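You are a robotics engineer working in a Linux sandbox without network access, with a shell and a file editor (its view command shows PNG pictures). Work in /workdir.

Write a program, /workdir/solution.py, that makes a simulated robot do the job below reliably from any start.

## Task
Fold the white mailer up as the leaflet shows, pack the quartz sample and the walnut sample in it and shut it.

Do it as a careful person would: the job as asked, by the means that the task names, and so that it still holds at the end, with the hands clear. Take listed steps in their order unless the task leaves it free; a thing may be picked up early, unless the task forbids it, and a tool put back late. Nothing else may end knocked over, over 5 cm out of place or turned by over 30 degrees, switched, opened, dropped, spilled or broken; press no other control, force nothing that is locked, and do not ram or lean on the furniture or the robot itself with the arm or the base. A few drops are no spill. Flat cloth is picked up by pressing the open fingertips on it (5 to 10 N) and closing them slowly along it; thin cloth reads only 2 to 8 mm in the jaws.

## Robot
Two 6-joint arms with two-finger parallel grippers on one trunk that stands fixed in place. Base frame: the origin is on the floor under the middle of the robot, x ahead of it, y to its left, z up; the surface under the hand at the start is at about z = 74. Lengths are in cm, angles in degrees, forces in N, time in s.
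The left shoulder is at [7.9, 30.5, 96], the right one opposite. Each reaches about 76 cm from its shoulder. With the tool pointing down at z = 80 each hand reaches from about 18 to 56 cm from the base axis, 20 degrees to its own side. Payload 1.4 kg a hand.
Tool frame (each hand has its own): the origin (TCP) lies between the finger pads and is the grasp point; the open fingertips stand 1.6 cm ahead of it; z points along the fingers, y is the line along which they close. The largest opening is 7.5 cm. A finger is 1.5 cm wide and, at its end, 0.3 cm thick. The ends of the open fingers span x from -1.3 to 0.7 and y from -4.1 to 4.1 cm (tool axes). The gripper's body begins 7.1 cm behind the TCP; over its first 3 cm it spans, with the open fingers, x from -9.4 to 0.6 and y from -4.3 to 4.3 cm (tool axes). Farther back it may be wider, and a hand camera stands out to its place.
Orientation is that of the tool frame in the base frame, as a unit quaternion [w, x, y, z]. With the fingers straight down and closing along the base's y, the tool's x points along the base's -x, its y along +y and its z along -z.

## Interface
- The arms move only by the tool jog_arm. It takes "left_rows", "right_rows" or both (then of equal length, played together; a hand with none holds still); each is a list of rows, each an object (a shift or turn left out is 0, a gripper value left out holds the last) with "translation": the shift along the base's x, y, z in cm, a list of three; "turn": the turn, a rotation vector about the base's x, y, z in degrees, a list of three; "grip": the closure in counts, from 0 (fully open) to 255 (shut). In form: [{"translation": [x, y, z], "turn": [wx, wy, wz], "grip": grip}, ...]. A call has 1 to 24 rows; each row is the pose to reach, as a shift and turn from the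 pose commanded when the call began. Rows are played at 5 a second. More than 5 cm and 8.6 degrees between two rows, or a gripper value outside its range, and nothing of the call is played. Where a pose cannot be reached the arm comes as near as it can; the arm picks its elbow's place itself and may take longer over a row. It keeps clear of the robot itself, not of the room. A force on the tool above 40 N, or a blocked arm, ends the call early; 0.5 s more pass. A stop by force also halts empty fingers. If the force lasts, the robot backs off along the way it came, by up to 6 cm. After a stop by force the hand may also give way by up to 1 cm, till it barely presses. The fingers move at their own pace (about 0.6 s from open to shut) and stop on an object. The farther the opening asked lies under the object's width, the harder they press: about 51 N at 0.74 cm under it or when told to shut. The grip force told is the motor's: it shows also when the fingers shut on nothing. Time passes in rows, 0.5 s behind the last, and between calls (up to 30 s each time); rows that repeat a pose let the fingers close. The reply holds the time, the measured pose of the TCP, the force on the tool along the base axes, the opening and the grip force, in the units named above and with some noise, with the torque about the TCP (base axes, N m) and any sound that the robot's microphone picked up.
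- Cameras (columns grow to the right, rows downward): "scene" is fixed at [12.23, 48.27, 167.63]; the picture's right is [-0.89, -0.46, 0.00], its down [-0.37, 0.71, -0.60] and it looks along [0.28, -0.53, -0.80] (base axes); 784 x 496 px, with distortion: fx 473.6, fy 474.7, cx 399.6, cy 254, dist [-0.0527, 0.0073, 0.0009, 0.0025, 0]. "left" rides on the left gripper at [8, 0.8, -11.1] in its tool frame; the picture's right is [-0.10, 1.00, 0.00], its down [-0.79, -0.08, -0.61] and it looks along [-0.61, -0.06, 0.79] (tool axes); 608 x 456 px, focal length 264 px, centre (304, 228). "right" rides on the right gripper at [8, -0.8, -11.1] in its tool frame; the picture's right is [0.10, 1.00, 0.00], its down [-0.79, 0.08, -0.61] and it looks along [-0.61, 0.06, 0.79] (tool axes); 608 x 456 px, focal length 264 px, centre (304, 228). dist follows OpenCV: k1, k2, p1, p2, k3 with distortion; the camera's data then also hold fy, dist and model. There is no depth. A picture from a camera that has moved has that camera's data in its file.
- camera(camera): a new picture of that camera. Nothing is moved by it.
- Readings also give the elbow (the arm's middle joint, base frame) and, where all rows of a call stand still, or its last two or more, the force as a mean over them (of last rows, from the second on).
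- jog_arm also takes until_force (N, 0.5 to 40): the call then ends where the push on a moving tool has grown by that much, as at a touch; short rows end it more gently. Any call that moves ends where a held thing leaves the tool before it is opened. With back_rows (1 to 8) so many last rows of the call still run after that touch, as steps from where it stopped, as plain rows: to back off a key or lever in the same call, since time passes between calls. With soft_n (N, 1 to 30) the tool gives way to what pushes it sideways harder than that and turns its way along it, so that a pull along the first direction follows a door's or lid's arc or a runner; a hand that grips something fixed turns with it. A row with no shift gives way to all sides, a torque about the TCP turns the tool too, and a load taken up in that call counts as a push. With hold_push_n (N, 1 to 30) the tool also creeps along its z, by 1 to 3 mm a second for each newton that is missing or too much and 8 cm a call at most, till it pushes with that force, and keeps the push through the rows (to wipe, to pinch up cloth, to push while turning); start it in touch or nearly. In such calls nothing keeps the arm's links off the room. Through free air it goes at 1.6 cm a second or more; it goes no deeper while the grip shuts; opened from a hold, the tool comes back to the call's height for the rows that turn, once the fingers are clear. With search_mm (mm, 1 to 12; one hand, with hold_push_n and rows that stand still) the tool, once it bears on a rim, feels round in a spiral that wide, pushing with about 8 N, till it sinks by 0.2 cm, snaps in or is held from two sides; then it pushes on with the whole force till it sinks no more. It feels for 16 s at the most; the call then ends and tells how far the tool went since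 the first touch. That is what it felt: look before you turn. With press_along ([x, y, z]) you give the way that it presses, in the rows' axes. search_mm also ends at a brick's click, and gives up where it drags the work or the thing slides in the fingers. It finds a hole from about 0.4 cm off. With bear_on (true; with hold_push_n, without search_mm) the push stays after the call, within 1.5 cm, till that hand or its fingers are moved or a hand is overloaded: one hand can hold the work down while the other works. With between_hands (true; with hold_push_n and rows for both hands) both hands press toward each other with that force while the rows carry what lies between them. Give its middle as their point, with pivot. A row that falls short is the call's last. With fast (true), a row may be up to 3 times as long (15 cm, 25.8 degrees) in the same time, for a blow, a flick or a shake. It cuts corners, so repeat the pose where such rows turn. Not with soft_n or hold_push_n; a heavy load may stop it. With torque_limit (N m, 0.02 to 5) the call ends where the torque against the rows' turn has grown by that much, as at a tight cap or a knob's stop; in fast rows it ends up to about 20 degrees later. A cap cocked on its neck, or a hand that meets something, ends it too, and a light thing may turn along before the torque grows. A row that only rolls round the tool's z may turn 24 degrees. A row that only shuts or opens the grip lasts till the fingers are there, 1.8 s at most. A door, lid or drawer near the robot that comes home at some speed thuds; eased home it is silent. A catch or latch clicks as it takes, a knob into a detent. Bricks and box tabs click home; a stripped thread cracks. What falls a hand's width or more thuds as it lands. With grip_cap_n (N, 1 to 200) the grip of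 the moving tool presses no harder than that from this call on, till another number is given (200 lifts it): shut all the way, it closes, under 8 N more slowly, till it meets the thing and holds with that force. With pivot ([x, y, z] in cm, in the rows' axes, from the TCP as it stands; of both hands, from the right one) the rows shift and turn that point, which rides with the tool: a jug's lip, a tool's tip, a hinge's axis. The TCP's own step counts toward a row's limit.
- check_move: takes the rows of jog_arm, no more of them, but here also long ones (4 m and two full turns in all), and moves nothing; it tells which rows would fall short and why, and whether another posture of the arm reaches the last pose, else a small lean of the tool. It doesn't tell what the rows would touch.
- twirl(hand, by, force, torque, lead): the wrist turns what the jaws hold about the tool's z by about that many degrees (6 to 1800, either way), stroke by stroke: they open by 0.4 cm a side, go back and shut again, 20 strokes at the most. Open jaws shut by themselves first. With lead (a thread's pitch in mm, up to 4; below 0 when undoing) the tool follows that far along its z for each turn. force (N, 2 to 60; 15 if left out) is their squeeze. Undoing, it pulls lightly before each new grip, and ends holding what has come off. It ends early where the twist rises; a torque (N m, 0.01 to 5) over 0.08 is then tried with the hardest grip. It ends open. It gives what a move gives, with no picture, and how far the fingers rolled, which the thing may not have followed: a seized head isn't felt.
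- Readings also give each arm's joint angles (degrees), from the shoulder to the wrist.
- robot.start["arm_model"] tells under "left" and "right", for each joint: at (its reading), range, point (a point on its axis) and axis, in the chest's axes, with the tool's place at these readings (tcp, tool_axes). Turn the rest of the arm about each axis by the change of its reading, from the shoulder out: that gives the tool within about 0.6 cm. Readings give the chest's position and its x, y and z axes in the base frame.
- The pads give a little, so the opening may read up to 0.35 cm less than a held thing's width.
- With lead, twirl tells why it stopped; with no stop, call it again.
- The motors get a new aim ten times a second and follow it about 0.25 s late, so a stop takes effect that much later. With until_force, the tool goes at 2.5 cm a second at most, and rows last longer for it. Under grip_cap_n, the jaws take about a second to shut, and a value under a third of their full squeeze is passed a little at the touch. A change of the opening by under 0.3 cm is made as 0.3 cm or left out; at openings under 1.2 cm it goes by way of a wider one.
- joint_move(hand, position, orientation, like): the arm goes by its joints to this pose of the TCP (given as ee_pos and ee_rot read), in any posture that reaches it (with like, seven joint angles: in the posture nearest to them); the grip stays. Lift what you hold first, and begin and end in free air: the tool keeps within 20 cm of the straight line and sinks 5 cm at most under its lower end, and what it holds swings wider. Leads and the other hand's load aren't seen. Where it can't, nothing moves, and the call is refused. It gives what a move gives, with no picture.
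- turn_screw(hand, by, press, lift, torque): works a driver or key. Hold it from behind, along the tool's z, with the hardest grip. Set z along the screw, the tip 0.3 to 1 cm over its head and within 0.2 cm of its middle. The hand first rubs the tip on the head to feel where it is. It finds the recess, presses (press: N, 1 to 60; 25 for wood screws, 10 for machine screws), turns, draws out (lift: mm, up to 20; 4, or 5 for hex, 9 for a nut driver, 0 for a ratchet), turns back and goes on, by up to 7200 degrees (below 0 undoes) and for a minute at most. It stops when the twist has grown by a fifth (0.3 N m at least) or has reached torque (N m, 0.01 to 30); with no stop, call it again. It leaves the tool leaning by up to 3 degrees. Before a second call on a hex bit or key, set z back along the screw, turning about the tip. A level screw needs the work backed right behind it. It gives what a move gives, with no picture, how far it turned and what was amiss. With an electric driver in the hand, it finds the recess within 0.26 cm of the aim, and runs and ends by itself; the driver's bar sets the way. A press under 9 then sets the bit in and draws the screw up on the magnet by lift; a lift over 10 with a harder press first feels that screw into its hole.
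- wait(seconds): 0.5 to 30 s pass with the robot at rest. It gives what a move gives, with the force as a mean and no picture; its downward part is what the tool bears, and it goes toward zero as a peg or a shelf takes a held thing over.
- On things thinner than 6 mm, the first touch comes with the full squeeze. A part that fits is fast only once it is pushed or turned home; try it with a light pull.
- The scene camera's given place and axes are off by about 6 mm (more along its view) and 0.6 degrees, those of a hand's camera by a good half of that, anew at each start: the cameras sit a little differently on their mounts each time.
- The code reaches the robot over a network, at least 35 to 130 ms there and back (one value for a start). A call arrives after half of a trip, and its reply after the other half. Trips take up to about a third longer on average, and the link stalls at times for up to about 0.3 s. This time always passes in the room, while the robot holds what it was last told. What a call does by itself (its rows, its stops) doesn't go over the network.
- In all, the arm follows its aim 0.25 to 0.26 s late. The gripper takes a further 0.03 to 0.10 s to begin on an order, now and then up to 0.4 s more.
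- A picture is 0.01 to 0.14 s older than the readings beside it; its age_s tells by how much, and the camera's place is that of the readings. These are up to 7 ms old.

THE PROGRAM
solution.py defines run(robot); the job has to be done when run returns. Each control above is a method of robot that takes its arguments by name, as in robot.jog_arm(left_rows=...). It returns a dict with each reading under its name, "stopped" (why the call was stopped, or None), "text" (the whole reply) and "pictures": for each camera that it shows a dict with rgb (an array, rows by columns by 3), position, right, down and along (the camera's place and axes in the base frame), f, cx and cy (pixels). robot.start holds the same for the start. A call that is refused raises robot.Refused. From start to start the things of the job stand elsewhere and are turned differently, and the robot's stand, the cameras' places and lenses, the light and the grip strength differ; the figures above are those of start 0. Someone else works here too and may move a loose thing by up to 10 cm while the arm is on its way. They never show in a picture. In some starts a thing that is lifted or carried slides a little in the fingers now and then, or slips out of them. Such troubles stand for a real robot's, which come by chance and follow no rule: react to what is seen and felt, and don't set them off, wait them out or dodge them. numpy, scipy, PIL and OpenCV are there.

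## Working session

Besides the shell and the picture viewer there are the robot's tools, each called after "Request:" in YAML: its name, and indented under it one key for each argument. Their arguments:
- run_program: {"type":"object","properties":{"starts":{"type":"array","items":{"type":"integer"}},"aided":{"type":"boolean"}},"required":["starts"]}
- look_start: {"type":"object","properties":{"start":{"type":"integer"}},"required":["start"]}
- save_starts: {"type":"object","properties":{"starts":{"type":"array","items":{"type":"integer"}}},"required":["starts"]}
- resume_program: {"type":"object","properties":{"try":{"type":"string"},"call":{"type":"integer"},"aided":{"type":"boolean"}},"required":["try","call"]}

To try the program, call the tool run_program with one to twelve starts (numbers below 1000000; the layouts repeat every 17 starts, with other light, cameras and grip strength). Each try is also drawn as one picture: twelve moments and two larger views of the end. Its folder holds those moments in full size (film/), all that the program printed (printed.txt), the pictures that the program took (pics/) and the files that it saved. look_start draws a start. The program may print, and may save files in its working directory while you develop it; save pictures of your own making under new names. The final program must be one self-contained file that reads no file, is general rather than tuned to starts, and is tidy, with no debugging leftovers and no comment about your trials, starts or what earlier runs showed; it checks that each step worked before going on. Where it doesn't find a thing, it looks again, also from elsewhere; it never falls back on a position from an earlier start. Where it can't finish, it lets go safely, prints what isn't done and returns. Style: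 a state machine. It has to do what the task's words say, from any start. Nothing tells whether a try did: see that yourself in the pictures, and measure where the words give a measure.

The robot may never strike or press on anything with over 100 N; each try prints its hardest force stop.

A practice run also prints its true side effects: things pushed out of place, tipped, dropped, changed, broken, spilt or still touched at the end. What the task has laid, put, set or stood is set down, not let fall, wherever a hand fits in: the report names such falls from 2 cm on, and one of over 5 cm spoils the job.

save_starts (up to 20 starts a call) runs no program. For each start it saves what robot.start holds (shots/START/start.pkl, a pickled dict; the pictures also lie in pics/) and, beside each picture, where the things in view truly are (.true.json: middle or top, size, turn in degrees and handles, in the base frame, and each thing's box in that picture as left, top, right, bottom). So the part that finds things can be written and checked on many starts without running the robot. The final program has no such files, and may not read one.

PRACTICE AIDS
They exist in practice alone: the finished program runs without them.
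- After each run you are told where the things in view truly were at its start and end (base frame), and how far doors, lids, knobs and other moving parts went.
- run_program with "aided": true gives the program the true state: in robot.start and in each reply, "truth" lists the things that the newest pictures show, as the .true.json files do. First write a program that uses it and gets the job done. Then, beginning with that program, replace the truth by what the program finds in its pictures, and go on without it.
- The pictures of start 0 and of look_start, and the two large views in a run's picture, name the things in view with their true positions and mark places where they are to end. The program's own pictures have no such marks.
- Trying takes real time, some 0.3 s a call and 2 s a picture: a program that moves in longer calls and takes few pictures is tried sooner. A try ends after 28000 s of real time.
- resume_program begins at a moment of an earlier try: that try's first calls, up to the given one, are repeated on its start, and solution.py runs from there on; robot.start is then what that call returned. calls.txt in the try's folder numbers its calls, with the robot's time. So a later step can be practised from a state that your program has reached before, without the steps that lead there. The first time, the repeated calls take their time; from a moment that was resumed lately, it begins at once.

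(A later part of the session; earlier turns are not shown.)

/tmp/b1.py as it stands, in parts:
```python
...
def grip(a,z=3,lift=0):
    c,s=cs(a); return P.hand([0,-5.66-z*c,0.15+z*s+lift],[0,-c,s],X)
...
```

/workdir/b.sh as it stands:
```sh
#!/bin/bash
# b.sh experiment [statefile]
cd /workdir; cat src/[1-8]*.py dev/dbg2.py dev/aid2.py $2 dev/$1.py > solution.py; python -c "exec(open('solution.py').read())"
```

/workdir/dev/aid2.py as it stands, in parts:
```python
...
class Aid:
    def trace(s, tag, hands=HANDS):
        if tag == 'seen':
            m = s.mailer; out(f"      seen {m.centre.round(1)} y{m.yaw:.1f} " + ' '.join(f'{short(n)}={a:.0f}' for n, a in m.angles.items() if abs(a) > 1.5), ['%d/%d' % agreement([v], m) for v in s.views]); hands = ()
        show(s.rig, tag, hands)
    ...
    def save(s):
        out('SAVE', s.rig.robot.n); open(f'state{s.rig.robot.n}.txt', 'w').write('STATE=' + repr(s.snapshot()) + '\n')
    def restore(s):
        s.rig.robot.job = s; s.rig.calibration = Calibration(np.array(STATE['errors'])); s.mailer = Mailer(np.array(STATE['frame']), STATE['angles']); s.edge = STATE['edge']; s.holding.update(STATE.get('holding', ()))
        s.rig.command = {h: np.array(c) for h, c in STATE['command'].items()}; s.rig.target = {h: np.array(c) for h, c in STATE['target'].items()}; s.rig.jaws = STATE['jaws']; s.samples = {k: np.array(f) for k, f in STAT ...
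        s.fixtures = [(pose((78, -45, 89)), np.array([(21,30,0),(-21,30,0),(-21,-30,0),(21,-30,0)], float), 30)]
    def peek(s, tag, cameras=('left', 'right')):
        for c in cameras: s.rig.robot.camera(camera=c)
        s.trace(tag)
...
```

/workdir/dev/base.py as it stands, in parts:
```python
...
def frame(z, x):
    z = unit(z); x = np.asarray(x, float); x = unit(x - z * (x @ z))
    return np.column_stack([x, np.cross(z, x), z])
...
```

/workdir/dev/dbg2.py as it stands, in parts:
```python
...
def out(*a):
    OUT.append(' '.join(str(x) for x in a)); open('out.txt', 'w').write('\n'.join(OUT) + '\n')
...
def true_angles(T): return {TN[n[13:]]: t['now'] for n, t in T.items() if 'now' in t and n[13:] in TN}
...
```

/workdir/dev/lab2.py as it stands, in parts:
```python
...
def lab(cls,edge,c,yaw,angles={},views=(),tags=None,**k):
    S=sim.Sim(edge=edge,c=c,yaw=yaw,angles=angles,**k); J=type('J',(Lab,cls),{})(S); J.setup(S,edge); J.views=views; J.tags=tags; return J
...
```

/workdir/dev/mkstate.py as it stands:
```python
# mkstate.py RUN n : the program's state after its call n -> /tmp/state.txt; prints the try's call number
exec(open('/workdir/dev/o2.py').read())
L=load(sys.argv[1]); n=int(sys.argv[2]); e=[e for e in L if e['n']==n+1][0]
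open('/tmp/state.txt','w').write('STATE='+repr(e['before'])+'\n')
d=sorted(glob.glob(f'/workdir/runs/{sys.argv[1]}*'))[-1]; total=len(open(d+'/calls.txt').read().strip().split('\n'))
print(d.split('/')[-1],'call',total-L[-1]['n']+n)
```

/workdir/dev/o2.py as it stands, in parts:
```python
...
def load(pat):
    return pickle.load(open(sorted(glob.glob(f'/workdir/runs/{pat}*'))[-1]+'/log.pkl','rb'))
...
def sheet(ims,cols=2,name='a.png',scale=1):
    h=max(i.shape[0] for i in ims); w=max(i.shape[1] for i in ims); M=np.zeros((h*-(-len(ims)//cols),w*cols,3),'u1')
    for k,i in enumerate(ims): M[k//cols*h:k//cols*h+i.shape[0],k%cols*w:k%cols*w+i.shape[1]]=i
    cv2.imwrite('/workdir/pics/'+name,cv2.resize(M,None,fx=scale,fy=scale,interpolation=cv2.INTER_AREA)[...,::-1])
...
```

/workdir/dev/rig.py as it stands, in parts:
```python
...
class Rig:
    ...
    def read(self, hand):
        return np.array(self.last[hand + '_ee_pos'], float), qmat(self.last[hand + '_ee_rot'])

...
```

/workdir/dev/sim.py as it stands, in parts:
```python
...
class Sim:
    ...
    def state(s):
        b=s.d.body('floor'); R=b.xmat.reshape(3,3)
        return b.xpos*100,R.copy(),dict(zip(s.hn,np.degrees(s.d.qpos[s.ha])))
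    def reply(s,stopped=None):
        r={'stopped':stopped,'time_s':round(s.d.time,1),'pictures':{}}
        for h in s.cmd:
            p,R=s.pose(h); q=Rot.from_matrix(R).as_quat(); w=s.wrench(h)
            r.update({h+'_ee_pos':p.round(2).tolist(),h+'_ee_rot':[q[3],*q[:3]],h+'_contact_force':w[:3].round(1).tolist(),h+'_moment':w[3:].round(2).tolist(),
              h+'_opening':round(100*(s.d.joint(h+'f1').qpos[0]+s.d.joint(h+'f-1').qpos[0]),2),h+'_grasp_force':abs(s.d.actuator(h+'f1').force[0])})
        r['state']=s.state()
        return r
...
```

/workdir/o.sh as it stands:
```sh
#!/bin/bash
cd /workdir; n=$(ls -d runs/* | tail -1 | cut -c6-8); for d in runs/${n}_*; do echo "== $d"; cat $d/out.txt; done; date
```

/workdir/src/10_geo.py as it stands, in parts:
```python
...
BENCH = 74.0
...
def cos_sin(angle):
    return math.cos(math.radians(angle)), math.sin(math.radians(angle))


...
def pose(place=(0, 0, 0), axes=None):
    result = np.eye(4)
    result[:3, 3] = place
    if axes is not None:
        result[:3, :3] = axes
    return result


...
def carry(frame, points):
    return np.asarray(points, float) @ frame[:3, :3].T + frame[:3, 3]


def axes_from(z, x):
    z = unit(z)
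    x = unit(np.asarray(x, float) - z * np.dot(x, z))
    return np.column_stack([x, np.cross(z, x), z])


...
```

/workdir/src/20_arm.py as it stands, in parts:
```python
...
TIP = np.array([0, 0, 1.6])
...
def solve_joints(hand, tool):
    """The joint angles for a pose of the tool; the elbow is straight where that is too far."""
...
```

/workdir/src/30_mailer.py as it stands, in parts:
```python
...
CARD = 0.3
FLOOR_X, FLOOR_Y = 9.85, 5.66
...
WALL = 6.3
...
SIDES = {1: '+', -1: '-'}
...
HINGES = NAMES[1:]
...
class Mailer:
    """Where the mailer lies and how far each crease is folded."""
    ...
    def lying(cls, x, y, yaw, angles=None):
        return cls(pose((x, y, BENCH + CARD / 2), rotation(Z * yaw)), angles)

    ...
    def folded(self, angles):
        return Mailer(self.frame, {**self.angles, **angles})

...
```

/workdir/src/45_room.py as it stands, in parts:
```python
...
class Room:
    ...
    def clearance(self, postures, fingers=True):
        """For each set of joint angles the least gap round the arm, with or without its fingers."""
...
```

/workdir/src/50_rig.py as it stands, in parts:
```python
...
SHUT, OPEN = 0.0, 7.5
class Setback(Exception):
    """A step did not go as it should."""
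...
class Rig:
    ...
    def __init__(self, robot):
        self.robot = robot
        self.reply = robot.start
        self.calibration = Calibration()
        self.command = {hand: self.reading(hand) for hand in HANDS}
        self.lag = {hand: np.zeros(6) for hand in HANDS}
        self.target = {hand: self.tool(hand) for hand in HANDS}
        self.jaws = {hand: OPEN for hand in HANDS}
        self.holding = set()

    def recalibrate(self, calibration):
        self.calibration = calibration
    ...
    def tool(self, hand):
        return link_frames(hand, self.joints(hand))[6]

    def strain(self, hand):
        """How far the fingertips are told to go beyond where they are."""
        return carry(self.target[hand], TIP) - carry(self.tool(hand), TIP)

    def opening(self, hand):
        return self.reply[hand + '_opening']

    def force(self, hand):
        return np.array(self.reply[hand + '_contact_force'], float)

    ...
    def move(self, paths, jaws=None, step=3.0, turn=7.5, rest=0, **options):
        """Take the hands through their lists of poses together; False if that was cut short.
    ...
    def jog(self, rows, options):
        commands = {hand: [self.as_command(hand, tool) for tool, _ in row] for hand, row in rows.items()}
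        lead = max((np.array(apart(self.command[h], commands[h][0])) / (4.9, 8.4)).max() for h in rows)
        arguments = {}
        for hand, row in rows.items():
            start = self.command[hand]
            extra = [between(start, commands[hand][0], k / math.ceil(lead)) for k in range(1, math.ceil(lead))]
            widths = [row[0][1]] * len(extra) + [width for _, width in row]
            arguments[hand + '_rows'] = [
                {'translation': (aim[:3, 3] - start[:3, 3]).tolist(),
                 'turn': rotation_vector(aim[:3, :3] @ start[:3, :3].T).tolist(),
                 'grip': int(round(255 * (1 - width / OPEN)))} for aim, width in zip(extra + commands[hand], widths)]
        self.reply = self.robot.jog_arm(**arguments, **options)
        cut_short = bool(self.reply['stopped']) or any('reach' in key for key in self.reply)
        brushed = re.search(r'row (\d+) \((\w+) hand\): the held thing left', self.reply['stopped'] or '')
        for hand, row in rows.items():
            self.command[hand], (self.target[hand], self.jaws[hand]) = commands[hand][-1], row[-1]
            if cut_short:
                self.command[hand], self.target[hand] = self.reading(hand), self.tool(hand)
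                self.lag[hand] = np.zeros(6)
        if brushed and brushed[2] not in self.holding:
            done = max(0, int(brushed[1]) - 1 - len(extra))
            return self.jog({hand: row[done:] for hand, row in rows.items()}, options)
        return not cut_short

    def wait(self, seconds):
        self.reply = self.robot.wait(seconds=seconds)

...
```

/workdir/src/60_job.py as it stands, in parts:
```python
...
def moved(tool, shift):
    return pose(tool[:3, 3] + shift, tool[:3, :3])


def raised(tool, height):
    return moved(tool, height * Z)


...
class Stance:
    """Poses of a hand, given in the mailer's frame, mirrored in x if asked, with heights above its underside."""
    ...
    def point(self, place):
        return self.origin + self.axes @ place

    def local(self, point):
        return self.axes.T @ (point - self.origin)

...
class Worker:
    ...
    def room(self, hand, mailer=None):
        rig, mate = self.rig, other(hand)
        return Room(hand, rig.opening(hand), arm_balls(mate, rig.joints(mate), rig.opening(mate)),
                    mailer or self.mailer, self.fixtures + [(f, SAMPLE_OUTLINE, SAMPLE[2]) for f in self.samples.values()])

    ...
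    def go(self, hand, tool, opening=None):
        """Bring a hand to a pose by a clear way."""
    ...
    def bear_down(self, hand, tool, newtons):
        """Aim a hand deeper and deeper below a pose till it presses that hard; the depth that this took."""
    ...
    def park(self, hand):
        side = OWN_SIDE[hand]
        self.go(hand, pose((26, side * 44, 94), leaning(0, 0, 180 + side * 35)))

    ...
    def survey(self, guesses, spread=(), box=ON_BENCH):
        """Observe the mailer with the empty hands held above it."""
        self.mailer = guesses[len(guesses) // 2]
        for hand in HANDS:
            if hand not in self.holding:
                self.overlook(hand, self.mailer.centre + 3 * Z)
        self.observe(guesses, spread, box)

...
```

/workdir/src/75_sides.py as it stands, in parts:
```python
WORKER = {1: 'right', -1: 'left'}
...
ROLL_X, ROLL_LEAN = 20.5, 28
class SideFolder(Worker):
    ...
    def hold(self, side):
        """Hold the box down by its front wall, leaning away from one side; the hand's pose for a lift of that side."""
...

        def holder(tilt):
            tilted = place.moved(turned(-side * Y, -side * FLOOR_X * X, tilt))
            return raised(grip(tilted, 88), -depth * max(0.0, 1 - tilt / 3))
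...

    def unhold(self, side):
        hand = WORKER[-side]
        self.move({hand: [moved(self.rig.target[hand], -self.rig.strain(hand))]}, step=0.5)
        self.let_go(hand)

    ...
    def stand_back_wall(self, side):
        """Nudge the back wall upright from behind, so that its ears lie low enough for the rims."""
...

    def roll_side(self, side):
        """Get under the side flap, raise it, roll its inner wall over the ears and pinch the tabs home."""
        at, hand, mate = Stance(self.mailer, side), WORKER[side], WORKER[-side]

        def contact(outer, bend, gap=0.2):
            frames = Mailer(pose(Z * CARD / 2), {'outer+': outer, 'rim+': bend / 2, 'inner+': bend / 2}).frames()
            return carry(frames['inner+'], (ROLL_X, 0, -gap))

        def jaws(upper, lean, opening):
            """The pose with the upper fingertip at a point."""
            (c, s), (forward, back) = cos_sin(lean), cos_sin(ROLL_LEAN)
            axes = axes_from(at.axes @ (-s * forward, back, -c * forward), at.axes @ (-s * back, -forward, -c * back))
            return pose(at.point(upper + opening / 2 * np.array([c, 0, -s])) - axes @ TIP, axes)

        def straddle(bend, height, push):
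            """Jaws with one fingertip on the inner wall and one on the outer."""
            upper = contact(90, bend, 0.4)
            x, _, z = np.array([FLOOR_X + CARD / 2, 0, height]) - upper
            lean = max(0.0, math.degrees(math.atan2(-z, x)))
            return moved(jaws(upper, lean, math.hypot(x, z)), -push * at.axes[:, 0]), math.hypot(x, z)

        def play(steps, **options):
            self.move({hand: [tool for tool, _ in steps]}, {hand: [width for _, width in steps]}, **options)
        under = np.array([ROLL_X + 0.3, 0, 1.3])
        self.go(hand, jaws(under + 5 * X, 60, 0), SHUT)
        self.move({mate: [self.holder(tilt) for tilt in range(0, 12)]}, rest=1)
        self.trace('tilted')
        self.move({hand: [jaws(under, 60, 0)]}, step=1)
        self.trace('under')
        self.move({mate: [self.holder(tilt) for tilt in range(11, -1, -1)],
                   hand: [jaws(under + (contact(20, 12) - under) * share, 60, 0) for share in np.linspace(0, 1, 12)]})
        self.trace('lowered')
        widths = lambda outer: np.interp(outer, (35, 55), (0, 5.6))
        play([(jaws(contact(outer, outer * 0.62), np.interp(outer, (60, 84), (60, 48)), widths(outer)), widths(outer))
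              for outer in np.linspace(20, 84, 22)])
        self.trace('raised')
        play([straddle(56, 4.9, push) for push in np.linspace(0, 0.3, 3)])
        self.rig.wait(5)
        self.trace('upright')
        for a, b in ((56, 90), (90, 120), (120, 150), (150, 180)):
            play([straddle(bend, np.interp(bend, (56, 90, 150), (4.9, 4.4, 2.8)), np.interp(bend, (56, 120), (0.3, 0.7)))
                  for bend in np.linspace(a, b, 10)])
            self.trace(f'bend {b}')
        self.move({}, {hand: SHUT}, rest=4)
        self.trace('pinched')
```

```bash
cd /workdir; python - <<'E'
exec(open('/workdir/dev/o2.py').read())
for r in ('036','037','038'):
  L=load(r); last=None
  for e in L:
    T={t['name']:t for t in e['reply'].get('truth') or []}; a=true_angles(T); v=[a.get(k) for k in ('outer-','rim-','inner-')]
    if None not in v and v!=last:
        last=v; o,ri,i=np.radians(v); px=9.85+6.37*np.cos(o)+0.67*np.cos(o+ri); pz=6.37*np.sin(o)+0.67*np.sin(o+ri); s=o+ri+i
        print(r,e['n'],e['reply'].get('time_s'),v,round(sum(v),1),'tab x %.2f z %.3f'%(px+6.48*np.cos(s),pz+6.48*np.sin(s)-0.15*abs(np.cos(s))-0.15),e['reply'].get('left_opening'),e['reply'].get('left_grasp_force'))
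E
python - <<'E'
import cv2,pickle,glob,numpy as np
exec(open('/workdir/dev/o2.py').read())
L=load('037'); P=[e['reply']['pictures'][e['args']['camera']]['rgb'] for e in L if e['kind']=='camera']
sheet([P[-3],P[-2]],2)
E
```

```text
036 0 667.7 [90.4, 96.1, 64.0] 250.5 tab x 6.98 z -0.014 2.01 59.4
036 1 668.8 [88.6, 94.0, 52.3] 234.9 tab x 5.61 z 0.800 3.23 0.7
036 3 670.6 [88.9, 97.5, 56.3] 242.7 tab x 6.33 z 0.317 3.63 0.1
036 4 672.0 [89.1, 93.6, 69.0] 251.7 tab x 7.25 z -0.012 2.61 8.3
036 5 673.5 [89.8, 69.6, 108.6] 268.0 tab x 9.02 z -0.026 2.01 0.2
036 7 675.8 [89.8, 69.5, 108.6] 267.9 tab x 9.01 z -0.024 1.39 0.1
036 8 677.2 [89.9, 72.1, 108.1] 270.1 tab x 9.24 z -0.053 0.82 59.9
036 11 678.7 [89.9, 71.9, 108.3] 270.1 tab x 9.24 z -0.051 0.82 59.8
036 14 680.1 [89.8, 69.5, 109.1] 268.4 tab x 9.06 z -0.025 4.03 0.2
037 0 682.0 [89.8, 69.5, 109.1] 268.4 tab x 9.06 z -0.025 4.03 0.1
037 1 682.8 [89.9, 69.5, 109.1] 268.5 tab x 9.06 z -0.026 4.03 0.1
037 2 684.2 [89.8, 69.5, 109.1] 268.4 tab x 9.06 z -0.025 4.03 0.1
037 11 697.7 [89.8, 69.6, 109.0] 268.4 tab x 9.06 z -0.026 0.0 41.8
037 12 698.8 [89.8, 69.7, 108.8] 268.3 tab x 9.05 z -0.027 0.0 41.4
037 13 700.0 [89.8, 69.9, 108.6] 268.3 tab x 9.05 z -0.029 0.0 41.7
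037 14 701.1 [89.8, 70.0, 108.4] 268.2 tab x 9.04 z -0.030 0.0 41.8
037 15 702.3 [89.8, 70.1, 108.3] 268.2 tab x 9.04 z -0.031 0.0 40.7
037 16 703.5 [89.8, 70.0, 108.3] 268.1 tab x 9.03 z -0.030 0.0 41.6
037 17 704.5 [89.8, 69.7, 108.7] 268.2 tab x 9.04 z -0.027 0.0 41.5
038 0 682.0 [89.8, 69.5, 109.1] 268.4 tab x 9.06 z -0.025 4.03 0.0
038 1 682.8 [89.9, 69.5, 109.1] 268.5 tab x 9.06 z -0.026 4.03 0.0
038 2 684.2 [89.8, 69.5, 109.1] 268.4 tab x 9.06 z -0.025 4.03 0.0
038 11 698.5 [89.8, 69.5, 109.0] 268.3 tab x 9.05 z -0.025 4.03 0.0
038 13 700.8 [89.8, 69.5, 108.9] 268.2 tab x 9.04 z -0.025 4.03 0.1
038 15 703.1 [89.8, 69.5, 108.8] 268.1 tab x 9.03 z -0.025 4.03 0.0
038 16 704.3 [89.8, 69.5, 108.7] 268.0 tab x 9.02 z -0.024 4.03 0.1
038 18 706.6 [89.8, 69.6, 108.6] 268.0 tab x 9.02 z -0.026 4.03 0.1
038 20 711.1 [89.8, 69.6, 108.4] 267.8 tab x 9.00 z -0.025 3.04 0.0
038 21 713.2 [89.8, 69.6, 108.3] 267.7 tab x 8.99 z -0.025 3.04 0.1
038 22 716.4 [90.3, 73.2, 97.7] 261.2 tab x 8.18 z -0.016 1.85 3.6
038 23 718.0 [90.3, 73.0, 97.9] 261.2 tab x 8.18 z -0.014 1.85 4.3
038 24 720.3 [90.4, 69.9, 104.1] 264.4 tab x 8.54 z -0.018 1.52 4.8
038 25 721.9 [90.4, 69.8, 104.3] 264.5 tab x 8.55 z -0.018 1.52 5.1
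038 26 724.3 [90.4, 69.1, 110.9] 270.4 tab x 9.22 z -0.026 0.92 15.5
038 27 725.8 [90.3, 69.2, 110.8] 270.3 tab x 9.22 z -0.026 0.92 14.7
038 28 728.2 [90.3, 69.1, 110.9] 270.3 tab x 9.22 z -0.025 0.86 39.7
038 29 729.7 [90.4, 69.1, 110.9] 270.4 tab x 9.22 z -0.026 0.86 39.9
038 30 731.3 [88.6, 69.8, 92.9] 251.3 tab x 7.31 z 0.279 2.97 0.8
038 31 732.3 [88.5, 69.8, 90.8] 249.1 tab x 7.08 z 0.358 2.97 0.3
038 32 733.2 [88.7, 73.3, 90.1] 252.1 tab x 7.37 z 0.213 2.97 0.4
038 33 734.2 [88.4, 72.5, 86.7] 247.6 tab x 6.93 z 0.389 2.97 0.5
038 34 735.1 [89.1, 74.2, 94.9] 258.2 tab x 7.98 z 0.038 2.97 0.0
038 35 736.1 [89.1, 76.1, 94.1] 259.3 tab x 8.10 z -0.005 2.97 0.3
038 36 737.1 [88.4, 73.8, 85.5] 247.7 tab x 6.93 z 0.370 2.97 0.5
038 37 738.0 [89.2, 75.2, 96.0] 260.4 tab x 8.21 z -0.015 3.0 0.6
038 38 739.0 [89.2, 75.0, 96.2] 260.4 tab x 8.21 z -0.012 2.97 0.9
038 39 740.0 [88.5, 73.7, 86.2] 248.4 tab x 6.99 z 0.342 2.97 0.7
038 44 None [88.5, 73.6, 86.2] 248.3 tab x 6.98 z 0.348 None None
```

View /workdir/pics/a.png

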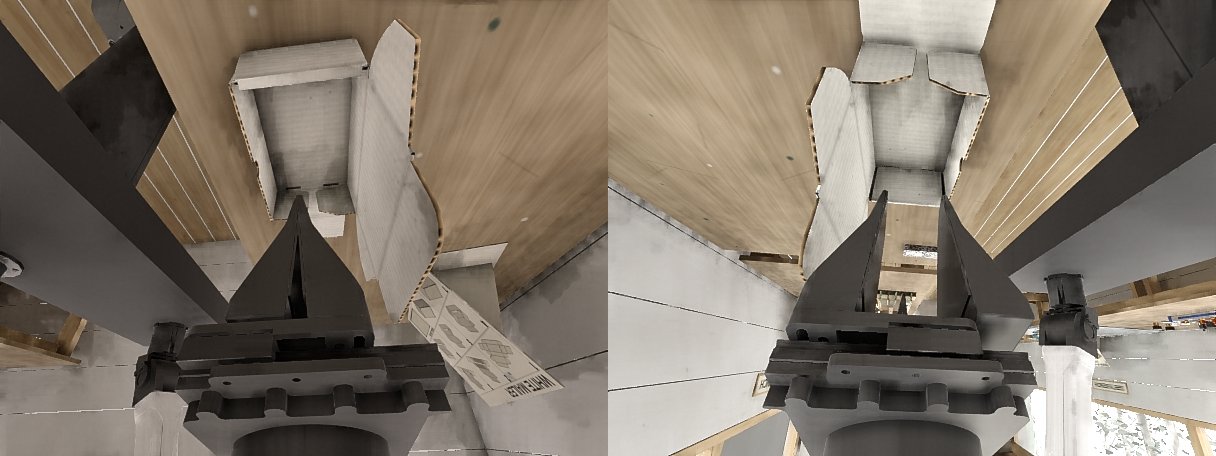

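```bash
cd /workdir; python dev/mkstate.py 036 7; cat >> dev/aid2.py <<'E'
def fine(J, tag, h='left', t='-'):
    rig = J.rig; a = true_angles(rig.robot.truth); v = [a.get(k + t, 0) for k in ('outer', 'rim', 'inner')]
    o, ri, i = np.radians(v); px = 9.85 + 6.37 * np.cos(o) + 0.67 * np.cos(o + ri); pz = 6.37 * np.sin(o) + 0.67 * np.sin(o + ri); s = o + ri + i
    out(rig.robot.n, tag, v, 'tab x %.2f z %.3f' % (px + 6.46 * np.cos(s), pz + 6.46 * np.sin(s) - 0.15 * abs(np.cos(s)) - 0.15), 'o', rig.opening(h), rig.reply[h + '_grasp_force'], 'F', rig.force(h).round(), 's', rig.strain(h).round(1), 'tip z %.1f' % (carry(rig.tool(h), TIP)[2] - BENCH))
E
cat > dev/c9.py <<'E'
class Exp(SideFolder, WallFolder, Dragger, Packer): pass
def main(robot):
    J = type('J', (Aid, Exp), {})(robot); J.restore(); rig = J.rig; h = 'left'
    J.peek('start', ['right']); t0 = moved(rig.target[h], 0.15 * Y)
    J.move({h: [raised(t0, 0.7)]}, rest=1); fine(J, 'up')
    for cap in (5, 9, 14):
        J.move({}, {h: SHUT}, rest=8, grip_cap_n=cap); fine(J, f'cap {cap}')
    for dz in (0.3, -0.1, -0.5, -0.9):
        J.move({h: [raised(t0, dz)]}, rest=2); fine(J, f'dz {dz}')
    J.move({}, {h: SHUT}, rest=8, grip_cap_n=6); fine(J, 'cap 6')
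    J.move({h: [moved(rig.target[h], -rig.strain(h))]}, rest=1); fine(J, 'eased')
    J.move({}, {h: 3.0}, rest=3, grip_cap_n=200); fine(J, 'open')
E
./b.sh c9 /tmp/state.txt
```

```text
036_start16 call 309
```

Request:
resume_program:
  try: "036_start16"
  call: 309
  aided: true

```text
start 16: the program ran to its end; ended at 694 s after 15 calls; force stops 0; side effects: sample mailer front is still touched; picture: runs/039_start16/film.png
truly, at the start (base frame, cm): white mailer middle [49.9, -3.8, 74.1], turned 6.0 degrees; quartz sample middle [33.2, 24.8, 74.9], turned -59.0 degrees; white mailer inside top [49.9, -3.4, 74.3], turned 6.0 degrees; walnut sample middle [42.0, -31.1, 74.9], turned 116.0 degrees; white mailer tuck flap middle [47.1, 21.8, 74.1], turned to -0.0 degrees (shut 90.0, open 0.0); white mailer left lid wing middle [37.0, 12.4, 74.1], turned to 0.0 degrees (shut 90.0, open 0.0); white mailer lid middle [48.0, 13.6, 74.1], turned to -0.0 degrees (shut 90.0, open 0.0)
truly, at the end (base frame, cm): white mailer middle [38.5, 4.7, 74.2], turned -90.0 degrees; quartz sample middle [32.6, 50.1, 74.9], turned 0.0 degrees; white mailer inside top [38.9, 4.7, 74.3], turned -90.0 degrees; walnut sample middle [33.4, -49.3, 74.9], turned 180.0 degrees; white mailer left outer wall middle [38.5, 14.5, 77.3], turned to 89.6 degrees (shut 90.0, open 0.0); white mailer left inner wall middle [38.5, 13.8, 77.5], turned to 98.1 degrees (shut 90.0, open 0.0); white mailer left front ear middle [35.2, 14.2, 77.3], turned to 89.5 degrees (shut 90.0, open 0.0); white mailer left wall top middle [38.5, 14.2, 80.5], turned to 81.2 degrees (shut 90.0, open 0.0); white mailer left back ear middle [41.8, 14.2, 77.3], turned to 89.5 degrees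 (shut 90.0, open 0.0); white mailer front wall middle [32.7, 4.7, 77.3], turned to 87.3 degrees (shut 90.0, open 0.0); white mailer right front ear middle [35.2, -4.9, 77.3], turned to 87.9 degrees (shut 90.0, open 0.0); white mailer right back ear middle [41.7, -4.9, 77.3], turned to 86.8 degrees (shut 90.0, open 0.0); white mailer back wall middle [44.3, 4.7, 77.3], turned to 87.5 degrees (shut 90.0, open 0.0); white mailer left lid wing middle [44.7, 15.7, 86.0], turned to 0.4 degrees (shut 90.0, open 0.0); white mailer right outer wall middle [38.5, -8.3, 74.2], turned to 0.6 degrees (shut 90.0, open 0.0); white mailer lid middle [44.7, 4.7, 85.9], turned to -0.3 degrees (shut 90.0, open 0.0)
truly, parts that move: white mailer tuck flap turns from 90 (shut) to 0 (open) degrees: -0 at the start, -0 to -0 on the way, -0 at the end; white mailer left lid wing turns from 90 (shut) to 0 (open) degrees: 0 at the start, 0 to 0.4 on the way, 0.4 at the end; white mailer lid turns from 90 (shut) to 0 (open) degrees: -0 at the start, -0.3 to -0 on the way, -0.3 at the end; white mailer left inner wall turns from 90 (shut) to 0 (open) degrees: 64 at the start, 52.3 to 108.7 on the way, 98.1 at the end; white mailer left wall top turns from 90 (shut) to 0 (open) degrees: 96.1 at the start, 69.5 to 97.5 on the way, 81.2 at the end; white mailer left outer wall turns from 90 (shut) to 0 (open) degrees: 90.4 at the start, 88.6 to 90.4 on the way, 89.6 at the end; white mailer left front ear turns from 90 (shut) to 0 (open) degrees: 90.5 at the start, 89.4 to 90.5 on the way, 89.5 at the end; white mailer front wall turns from 90 (shut) to 0 (open) degrees: 87.5 at the start, 87.2 to 87.5 on the way, 87.3 at the end
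```

```bash
cd /workdir; ./o.sh
```

```text
== runs/039_start16
[1 t=0] start: [38.4, 4.6, 74.1] y-90.0 t0 o-=90 i-=109 fe-=90 r-=70 front=88 be-=90 fe+=88 be+=87 back=86 | l s[0.1 -0.1 0] F[-0 -0 -0] o1.39 | r s[-0.4 -0.5 -0.8] F[0 -0 1] o0.23
2 up [89.8, 69.6, 108.5] tab x 9.01 z -0.005 o 1.39 0.1 F [0 -0 -2] s [-0.1 0.1 0.1] tip z 1.7
3 cap 5 [89.8, 69.5, 108.7] tab x 9.02 z -0.005 o 1.06 3.7 F [-0 -1 -1] s [-0 0.1 0.1] tip z 1.7
4 cap 9 [89.9, 71.8, 108.3] tab x 9.23 z -0.030 o 0.89 21.2 F [-1 -0 -0] s [-0 0 0.1] tip z 1.7
5 cap 14 [89.9, 71.8, 108.3] tab x 9.23 z -0.030 o 0.89 21.7 F [1 1 1] s [0 0 0.1] tip z 1.7
6 dz 0.3 [89.9, 71.8, 108.3] tab x 9.23 z -0.030 o 0.89 21.3 F [-2 1 8] s [-0 0.1 -0.2] tip z 1.6
7 dz -0.1 [90.0, 72.6, 107.6] tab x 9.23 z -0.040 o 0.89 21.7 F [-6 2 20] s [0 0 -0.5] tip z 1.5
   ! 8 None {'heard': 'click, click'}
8 dz -0.5 [90.3, 80.3, 100.1] tab x 9.23 z -0.132 o 0.89 22.4 F [-9 2 27] s [-0 -0 -0.7] tip z 1.3
9 dz -0.9 [90.3, 80.8, 99.6] tab x 9.23 z -0.138 o 0.92 23.2 F [-9 1 27] s [-0.2 -0 -0.7] tip z 0.9
10 cap 6 [90.3, 81.1, 99.3] tab x 9.23 z -0.141 o 0.89 21.7 F [-8 2 25] s [-0.2 -0 -0.7] tip z 0.9
11 eased [89.9, 81.2, 99.2] tab x 9.23 z -0.137 o 0.89 22.1 F [-3 1 4] s [-0.1 0 -0.2] tip z 1.1
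12 open [89.6, 81.2, 98.1] tab x 9.11 z -0.135 o 3.0 0.1 F [-0 -0 2] s [-0 -0 -0.1] tip z 1.0
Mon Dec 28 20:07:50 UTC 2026
```

```bash
cd /workdir
python - <<'E'
s=open('src/75_sides.py').read()
a=s.index("    def roll_side(self, side):")
s=s[:a]+'''    def roll_side(self, side):
        """Get under the side flap, raise it and roll its inner wall over the ears."""
        at, hand, mate = Stance(self.mailer, side), WORKER[side], WORKER[-side]

        def contact(outer, bend, gap=0.2):
            frames = Mailer(pose(Z * CARD / 2), {'outer+': outer, 'rim+': bend / 2, 'inner+': bend / 2}).frames()
            return carry(frames['inner+'], (np.interp(bend, (110, 150), (ROLL_X, 21.9)), 0, -gap))

        def jaws(upper, lean, opening):
            """The pose with the upper fingertip at a point."""
            (c, s), (forward, back) = cos_sin(lean), cos_sin(ROLL_LEAN)
            axes = axes_from(at.axes @ (-s * forward, back, -c * forward), at.axes @ (-s * back, -forward, -c * back))
            return pose(at.point(upper + opening / 2 * np.array([c, 0, -s])) - axes @ TIP, axes)

        def straddle(bend):
            """Jaws with one fingertip on the inner wall and one on the outer."""
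            upper = contact(90, bend, 0.4)
            x, _, z = np.array([FLOOR_X + CARD / 2, 0, np.interp(bend, (56, 90, 155), (4.9, 4.4, 1.3))]) - upper
            lean = max(0.0, math.degrees(math.atan2(-z, x)))
            push = np.interp(bend, (56, 120, 160), (0.3, 0.7, 0.3))
            return moved(jaws(upper, lean, math.hypot(x, z)), -push * at.axes[:, 0]), math.hypot(x, z)

        def play(steps, **options):
            self.move({hand: [tool for tool, _ in steps]}, {hand: [width for _, width in steps]}, **options)
        under = np.array([ROLL_X + 0.3, 0, 1.3])
        self.go(hand, jaws(under + 5 * X, 60, 0), SHUT)
        self.move({mate: [self.holder(tilt) for tilt in range(0, 12)]}, rest=1)
        self.move({hand: [jaws(under, 60, 0)]}, step=1)
        self.move({mate: [self.holder(tilt) for tilt in range(11, -1, -1)],
                   hand: [jaws(under + (contact(20, 12) - under) * share, 60, 0) for share in np.linspace(0, 1, 12)]})
        self.trace('lowered')
        at = Stance(self.held_box(mate), side)
        outers = np.linspace(20, 84, 22)
        play([(jaws(contact(outer, outer * 0.62), np.interp(outer, (60, 84), (60, 48)), width), width)
              for outer, width in zip(outers, np.interp(outers, (35, 55), (0, 5.6)))] + [straddle(56)], rest=1)
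        self.rig.wait(3)
        self.trace('upright')
        play([straddle(bend) for bend in np.linspace(56, 120, 20)])
        self.trace('bend 120')
        play([straddle(bend) for bend in np.linspace(120, 160, 20)])
        self.trace('bend 160')
        self.mailer = self.held_box(mate).folded({name + SIDES[side]: 90 for name in ('outer', 'rim', 'inner')})

    def lock_side(self, side):
        """Pinch the double wall till its tabs stand over their slots, drag them in, and seat the rim."""
        rig, at, hand = self.rig, Stance(self.mailer, side), WORKER[side]

        def jaws(x, z):
            return at.hand((x, 0, z), (0, -ROLL_LEAN), -90)
        self.move({hand: [jaws(x, 1.25) for x in (8.9, 9.2, 9.5)]}, {hand: [2.0, 1.0, SHUT]}, rest=3)
        self.trace('pinched')
        middle = at.local(carry(rig.tool(hand), TIP))[0]
        rig.heard.clear()
        for _ in range(3):
            self.move({hand: [jaws(middle, 1.3), jaws(middle, 2.0)]}, {hand: 1.6}, rest=1)
            self.move({}, {hand: SHUT}, rest=8, grip_cap_n=16)
            self.trace('light')
            for height in (1.2, 0.8, 0.4):
                self.move({hand: [jaws(middle, height)]}, step=0.4, rest=1)
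                self.trace('dragged')
                if rig.heard.count('click') > 1:
                    break
            self.move({hand: [jaws(middle, at.local(carry(rig.tool(hand), TIP))[2])]}, grip_cap_n=200)
            if 'click' in rig.heard:
                break
        else:
            raise Setback('the tabs do not click home')
        self.move({hand: [rig.target[hand], jaws(middle, WALL + 1.6)]}, {hand: 2.5}, step=1.5)
        self.move({hand: [jaws(middle - 0.15, WALL + 1.6)]}, {hand: SHUT}, rest=2)
        self.trace('above')
        self.bear_down(hand, jaws(middle - 0.15, WALL + 0.4), 20)
        rig.wait(2)
        self.trace('seated')
        self.move({hand: [jaws(middle, WALL + 4)]})
'''
s=s.replace('''    def unhold(self, side):''','''    def held_box(self, hand):
        """The box where the hand that holds it has taken it."""
        shift = carry(self.rig.tool(hand), TIP) - self.held_at
        return Mailer(moved(self.held_place.frame, shift * (1, 1, 0)), self.mailer.angles)

    def unhold(self, side):''')
s=s.replace('''        def holder(tilt):
''','''        self.held_at, self.held_place = carry(grip(place, 88), TIP), place

        def holder(tilt):
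''').replace("180))\n\n        self.held_at","180))\n        self.held_at")
open('src/75_sides.py','w').write(s)
s=open('src/50_rig.py').read()
s=s.replace("        self.holding = set()\n","        self.holding = set()\n        self.heard = []\n")
s=s.replace("        cut_short = bool","        self.heard += re.findall(r'\\w+', self.reply.get('heard', ''))\n        cut_short = bool")
open('src/50_rig.py','w').write(s)
E
cat > dev/c9.py <<'E'
class Exp(SideFolder, WallFolder, Dragger, Packer): pass
def main(robot):
    J = type('J', (Aid, Exp), {})(robot); J.restore()
    for side in (-1, 1):
        J.hold(side)
        if side < 0: J.stand_back_wall(side)
        J.roll_side(side); J.lock_side(side); J.unhold(side); J.survey([J.mailer]); J.save()
E
./b.sh c9 runs/034*/state51.txt
```

```text
(no output)
```

Request:
resume_program:
  try: "034_start16"
  call: 279
  aided: true

```text
start 16: the program ran to its end; ended at 769 s after 83 calls; force stops 0; side effects: none; picture: runs/040_start16/film.png
truly, at the start (base frame, cm): white mailer middle [49.9, -3.8, 74.1], turned 6.0 degrees; quartz sample middle [33.2, 24.8, 74.9], turned -59.0 degrees; white mailer inside top [49.9, -3.4, 74.3], turned 6.0 degrees; walnut sample middle [42.0, -31.1, 74.9], turned 116.0 degrees; white mailer tuck flap middle [47.1, 21.8, 74.1], turned to -0.0 degrees (shut 90.0, open 0.0); white mailer left lid wing middle [37.0, 12.4, 74.1], turned to 0.0 degrees (shut 90.0, open 0.0); white mailer lid middle [48.0, 13.6, 74.1], turned to -0.0 degrees (shut 90.0, open 0.0)
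truly, at the end (base frame, cm): white mailer middle [38.4, 4.5, 74.1], turned -89.0 degrees; quartz sample middle [32.6, 50.1, 74.9], turned 0.0 degrees; white mailer inside top [38.8, 4.5, 74.3], turned -89.0 degrees; walnut sample middle [33.4, -49.3, 74.9], turned 180.0 degrees; white mailer left lid wing middle [44.0, 15.6, 86.0], turned to 0.4 degrees (shut 90.0, open 0.0); white mailer tuck flap middle [44.3, 4.5, 94.2], turned to 0.1 degrees (shut 90.0, open 0.0); white mailer right lid wing middle [44.3, -6.5, 86.0], turned to 1.2 degrees (shut 90.0, open 0.0); white mailer left wall top middle [38.2, 14.0, 80.4], turned to 92.8 degrees (shut 90.0, open 0.0); white mailer lid middle [44.2, 4.5, 85.9], turned to -0.3 degrees (shut 90.0, open 0.0); white mailer right wall top middle [38.5, -5.1, 80.4], turned to 92.9 degrees (shut 90.0, open 0.0); white mailer left outer wall middle [38.2, 14.3, 77.3], turned to 89.6 degrees (shut 90.0, open 0.0); white mailer left inner wall middle [38.2, 13.6, 77.3], turned to 86.5 degrees (shut 90.0, open 0.0); white mailer left front ear middle [35.0, 13.9, 77.2], turned to 89.5 degrees (shut 90.0, open 0.0); white mailer left back ear middle [41.4, 14.0, 77.2], turned to 89.5 degrees (shut 90.0, open 0.0); white mailer right inner wall middle [38.5, -4.7, 77.3], turned to 86.4 degrees (shut 90.0, open 0.0); white mailer right outer wall middle [38.5, -5.4, 77.3], turned to 89.6 degrees (shut 90.0, open 0.0)
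truly, parts that move: white mailer tuck flap turns from 90 (shut) to 0 (open) degrees: -0 at the start, -0 to 0.1 on the way, 0.1 at the end; white mailer left lid wing turns from 90 (shut) to 0 (open) degrees: 0 at the start, 0 to 0.4 on the way, 0.4 at the end; white mailer lid turns from 90 (shut) to 0 (open) degrees: -0 at the start, -0.3 to -0 on the way, -0.3 at the end; white mailer right lid wing turns from 90 (shut) to 0 (open) degrees: 1.3 at the start, 1.2 to 1.3 on the way, 1.2 at the end; white mailer right front ear turns from 90 (shut) to 0 (open) degrees: -8.2 at the start, -8.2 to 149.8 on the way, 89.5 at the end; white mailer right back ear turns from 90 (shut) to 0 (open) degrees: -10.9 at the start, -10.9 to 147.9 on the way, 89.5 at the end; white mailer right outer wall turns from 90 (shut) to 0 (open) degrees: -0 at the start, -0 to 90.4 on the way, 89.6 at the end; white mailer left front ear turns from 90 (shut) to 0 (open) degrees: -8.2 at the start, -8.2 to 149.5 on the way, 89.5 at the end
```

```bash
cd /workdir; ./o.sh
```

```text
== runs/040_start16
[10 t=630] nudged: [37.8, 4.6, 74.2] y-89.0 t0 be+=87 fe+=88 be-=90 fe-=88 front=88 back=90 | l s[-0.2 -0.1 0.3] F[4 0 -1] o0.0 | r s[-0 -0.2 -0.6] F[-3 -6 16] o0.23
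[15 t=644] lowered: [38.1, 4.7, 74.2] y-90.0 t0 be+=87 fe+=88 be-=90 fe-=88 front=88 back=86 o-=21 r-=10 i-=9 | l s[-0.1 -0.1 0.1] F[1 2 -1] o0.0 | r s[-0.2 -0.4 -0.7] F[-3 -7 12] o0.23
[18 t=653] upright: [38.1, 4.7, 74.1] y-90.0 t0 be+=87 fe+=88 be-=90 fe-=90 front=88 back=86 o-=90 r-=40 i-=12 | l s[-0.2 -0.4 0.1] F[-1 3 4] o5.61 | r s[-0.2 -0.4 -0.7] F[-2 -6 13] o0.23
[19 t=658] bend 120: [38.2, 4.7, 74.1] y-90.0 t0 be+=87 fe+=88 be-=90 fe-=90 front=88 back=86 o-=90 r-=99 i-=13 | l s[-0.6 -0.7 -0.1] F[-1 6 6] o4.79 | r s[-0.2 -0.4 -0.7] F[-2 -6 13] o0.23
[20 t=663] bend 160: [38.2, 4.7, 74.1] y-90.0 t0 be+=87 fe+=88 be-=90 fe-=90 front=88 back=86 o-=90 r-=99 i-=58 | l s[-0.7 -0.4 -0.3] F[-2 2 4] o2.87 | r s[-0.2 -0.4 -0.7] F[-1 -6 12] o0.23
[21 t=664] pinched: [38.2, 4.7, 74.1] y-90.0 t0 be+=87 fe+=88 be-=90 fe-=90 front=88 back=86 o-=90 r-=74 i-=106 | l s[-0.7 -0.1 -0.4] F[-0 -0 10] o0.86 | r s[-0.2 -0.4 -0.7] F[-2 -5 12] o0.23
   ! 23 None {'heard': 'click, click'}
[23 t=669] light: [38.2, 4.7, 74.1] y-90.0 t0 be+=87 fe+=88 be-=90 fe-=90 front=88 back=87 o-=90 r-=80 i-=100 | l s[-0 -0.1 0] F[1 -1 0] o0.89 | r s[-0.2 -0.5 -0.7] F[-1 -5 12] o0.23
[24 t=670] dragged: [38.2, 4.7, 74.1] y-90.0 t0 be+=87 fe+=88 be-=90 fe-=90 front=88 back=87 o-=90 r-=80 i-=100 | l s[0.1 -0.2 -0.5] F[-7 2 26] o0.86 | r s[-0.3 -0.5 -0.7] F[-2 -4 12] o0.23
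[27 t=674] above: [38.2, 4.7, 74.2] y-90.0 t0 be+=87 fe+=88 be-=90 fe-=90 front=88 back=88 o-=90 r-=81 i-=99 | l s[0.2 -0.1 0.1] F[1 0 -1] o0.0 | r s[-0.2 -0.5 -0.7] F[-0 -4 11] o0.23
[32 t=681] seated: [38.2, 4.7, 74.1] y-90.0 t0 be+=87 fe+=88 be-=90 fe-=90 front=88 back=88 o-=90 r-=94 i-=86 | l s[0.1 -0.1 -0.6] F[-6 3 22] o0.0 | r s[-0.3 -0.5 -0.7] F[-1 -5 12] o0.23
      seen [38 4.8 74.2] y-89.5 front=88 back=88 fe+=87 be+=86 fe-=87 be-=89 o-=89 r-=90 i-=90 ['115/143', '89/102', '106/148']
[41 t=693] seen: [38.2, 4.9, 74.1] y-89.0 t0 be+=87 fe+=88 be-=90 fe-=90 front=88? back=88? o-=90 r-=93 i-=86
SAVE 41
[52 t=717] lowered: [38.3, 4.8, 74.2] y-89.0 t0 be+=87 fe+=88 be-=90 fe-=90 o+=21 r+=9 i+=8 front=89 back=88 o-=90 r-=93 i-=86 | l s[0 0.2 -0.5] F[-3 7 12] o0.23 | r s[-0.1 0.1 0.1] F[1 -2 -3] o0.0
[55 t=726] upright: [38.3, 4.8, 74.2] y-89.0 t0 be+=90 fe+=90 be-=90 fe-=90 o+=90 r+=40 i+=12 front=89 back=88? o-=90 r-=93 i-=86 | l s[-0 0.2 -0.5] F[-1 6 12] o0.23 | r s[-0.2 0.2 0.1] F[1 -4 2] o5.58
[56 t=731] bend 120: [38.3, 4.8, 74.2] y-89.0 t0 be+=90 fe+=90 be-=90? fe-=90 o+=90 r+=99 i+=12 front=88 back=88 o-=90 r-=93 i-=86 | l s[-0 0.2 -0.5] F[-3 5 14] o0.23 | r s[-0.4 0.4 -0.1] F[-3 -3 1] o5.02
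[57 t=736] bend 160: [38.3, 4.8, 74.2] y-89.0 t0 be+=90 fe+=90 be-=90? fe-=90 o+=90 r+=99 i+=55 front=88 back=88 o-=90 r-=93 i-=86 | l s[-0 0.2 -0.5] F[-1 4 13] o0.23 | r s[-0.5 -0.1 -0.4] F[-2 -3 2] o3.04
[58 t=738] pinched: [38.4, 4.8, 74.1] y-89.0 t0 be+=90 fe+=90 be-=90 fe-=90 o+=90 r+=75 i+=105 front=88 back=88? o-=90 r-=93 i-=86 | l s[-0 0.2 -0.5] F[-2 4 13] o0.23 | r s[-0.5 -0.3 -0.5] F[0 1 8] o0.86
   ! 60 None {'heard': 'click, click'}
[60 t=742] light: [38.4, 4.8, 74.2] y-89.0 t0 be+=90 fe+=90 be-=90 fe-=90 o+=90 r+=81 i+=100 front=88 back=88? o-=90 r-=93 i-=86 | l s[-0 0.3 -0.5] F[-2 3 11] o0.23 | r s[-0.1 -0 0] F[0 1 0] o0.89
[61 t=743] dragged: [38.4, 4.8, 74.1] y-89.0 t0 be+=90 fe+=90 be-=90 fe-=90 o+=90 r+=81 i+=100 front=88 back=88? o-=90 r-=93 i-=86 | l s[-0.1 0.3 -0.5] F[-1 4 11] o0.23 | r s[-0 0 -0.5] F[-2 -2 14] o0.89
[64 t=747] above: [38.4, 4.7, 74.2] y-89.0 t0 be+=90 fe+=90 be-=90 fe-=90 o+=90 r+=81 i+=98 front=89 back=88? o-=90 r-=93 i-=86 | l s[-0 0.3 -0.5] F[-1 3 11] o0.23 | r s[-0.1 -0.1 -0.1] F[-1 -2 0] o0.0
[71 t=756] seated: [38.4, 4.7, 74.1] y-89.0 t0 be+=90 fe+=90 be-=90 fe-=90 o+=90 r+=94 i+=86 front=88 back=88? o-=90 r-=93 i-=86 | l s[-0.1 0.3 -0.5] F[-0 3 11] o0.23 | r s[-0.2 0 -0.9] F[-5 -1 21] o0.0
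      seen [38.1 4.3 74.2] y-89.0 front=89 back=89 fe+=86 be+=85 o+=90 r+=90 i+=90 fe-=87 be-=89 o-=90 r-=90 i-=90 ['76/101', '107/146', '94/141']
[80 t=768] seen: [38.4, 4.5, 74.1] y-89.0 t0 be+=90? fe+=90? be-=90 fe-=90 o+=90 r+=93 i+=86 front=89? back=89? o-=90 r-=93 i-=86
SAVE 80
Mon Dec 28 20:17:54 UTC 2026
```

```bash
cd /workdir
cat > /tmp/l2.py <<'E'
exec(open('/workdir/dev/lab2.py').read())
TRAY={n:90 for n in HINGES if n[:3] not in('lid','tuc','win')}
class Exp(SideFolder, WallFolder): pass
J=lab(Exp,23.5,(38,4),-90,{})
J.park('left');J.park('right')
for cx,cy,yaw in ((38,4,-90),(41,4,-90),(38,0,-90),(44,0,-90)):
  J.mailer=Mailer.lying(cx,cy,yaw,TRAY)
  for hand,z in (('left',0.3+0.9),('right',0.3+2.7)):
    res=[]
    for lean,flip,off in itertools.product(range(-50,51,10),(1,-1),(0,1.5,-1.5)):
        f=J.mailer.frame@pose((0,0.38,z-0.15)); c,s=cos_sin(lean); axes=axes_from(f[:3,:3]@(s,0,-c),flip*f[:3,0])
        g=pose(carry(f,(off,0,-0.4))-axes@TIP,axes); path=[raised(g,h) for h in (0,2,4,6.5)]
        P=[solve_joints(hand,t) for t in path]; r=J.room(hand); r.opening=6
        res.append((round(float(min(r.clearance(P,False))),1),round(min(map(joint_margin,P))),lean,flip,off))
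    print(cx,cy,yaw,hand,sorted([r for r in res if r[1]>4],reverse=True)[:8])
E
python /tmp/l2.py
```

```text
38 4 -90 left [(-1.3, 16, -10, -1, 1.5), (-1.6, 8, 50, 1, -1.5), (-1.7, 28, 0, -1, 1.5), (-1.8, 43, 50, -1, -1.5), (-1.8, 19, -10, -1, 0), (-2.1, 5, -20, -1, 0), (-2.3, 21, -10, -1, -1.5), (-2.3, 9, -20, -1, -1.5)]
38 4 -90 right [(-0.8, 6, 0, 1, -1.5), (-1.7, 48, -50, 1, 1.5), (-2.0, 12, 0, 1, 0), (-2.3, 50, -50, 1, -1.5), (-2.3, 26, -10, 1, -1.5), (-2.3, 16, 0, 1, 1.5), (-2.4, 59, -40, 1, -1.5), (-2.4, 54, -30, 1, -1.5)]
41 4 -90 left [(-1.5, 10, -10, -1, 1.5), (-1.6, 42, 50, -1, -1.5), (-1.6, 9, 50, 1, -1.5), (-1.8, 24, 0, -1, 1.5), (-2.0, 13, -10, -1, 0), (-2.3, 6, 50, 1, 0), (-2.4, 16, -10, -1, -1.5), (-2.5, 9, 40, 1, -1.5)]
41 4 -90 right [(-1.7, 47, -50, 1, 1.5), (-2.5, 49, -50, 1, -1.5), (-2.5, 19, -10, 1, -1.5), (-2.5, 8, 0, 1, 1.5), (-2.6, 57, -40, 1, -1.5), (-2.6, 50, -30, 1, -1.5), (-2.6, 48, -50, 1, 0), (-2.6, 36, -20, 1, -1.5)]
38 0 -90 left [(-1.5, 22, 0, -1, 1.5), (-1.6, 10, -10, -1, 0), (-1.9, 46, 50, -1, -1.5), (-2.0, 13, -10, -1, -1.5), (-2.4, 24, 0, -1, 0), (-2.6, 35, 10, -1, 1.5), (-2.6, 27, 0, -1, -1.5), (-2.7, 59, 30, -1, 1.5)]
38 0 -90 right [(-0.2, 6, 10, 1, 0), (-1.1, 18, 0, 1, -1.5), (-1.4, 10, 10, 1, 1.5), (-1.6, 46, -50, 1, 1.5), (-2.4, 21, 0, 1, 0), (-2.6, 32, -10, 1, -1.5), (-2.6, 23, 0, 1, 1.5), (-2.7, 56, -30, 1, -1.5)]
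44 0 -90 left [(-1.9, 44, 50, -1, -1.5), (-2.8, 10, 0, -1, 0), (-2.9, 45, 50, -1, 0), (-2.9, 24, 10, -1, 1.5), (-2.9, 15, 0, -1, -1.5), (-3.0, 45, 50, -1, 1.5), (-3.0, 38, 20, -1, 1.5), (-3.0, 27, 10, -1, 0)]
44 0 -90 right [(-1.4, 44, -50, 1, 1.5), (-2.8, 5, 0, 1, 0), (-2.9, 45, -50, 1, 0), (-2.9, 20, -10, 1, -1.5), (-2.9, 11, 0, 1, 1.5), (-3.0, 45, -50, 1, -1.5), (-3.0, 34, -20, 1, -1.5), (-3.0, 23, -10, 1, 0)]
```

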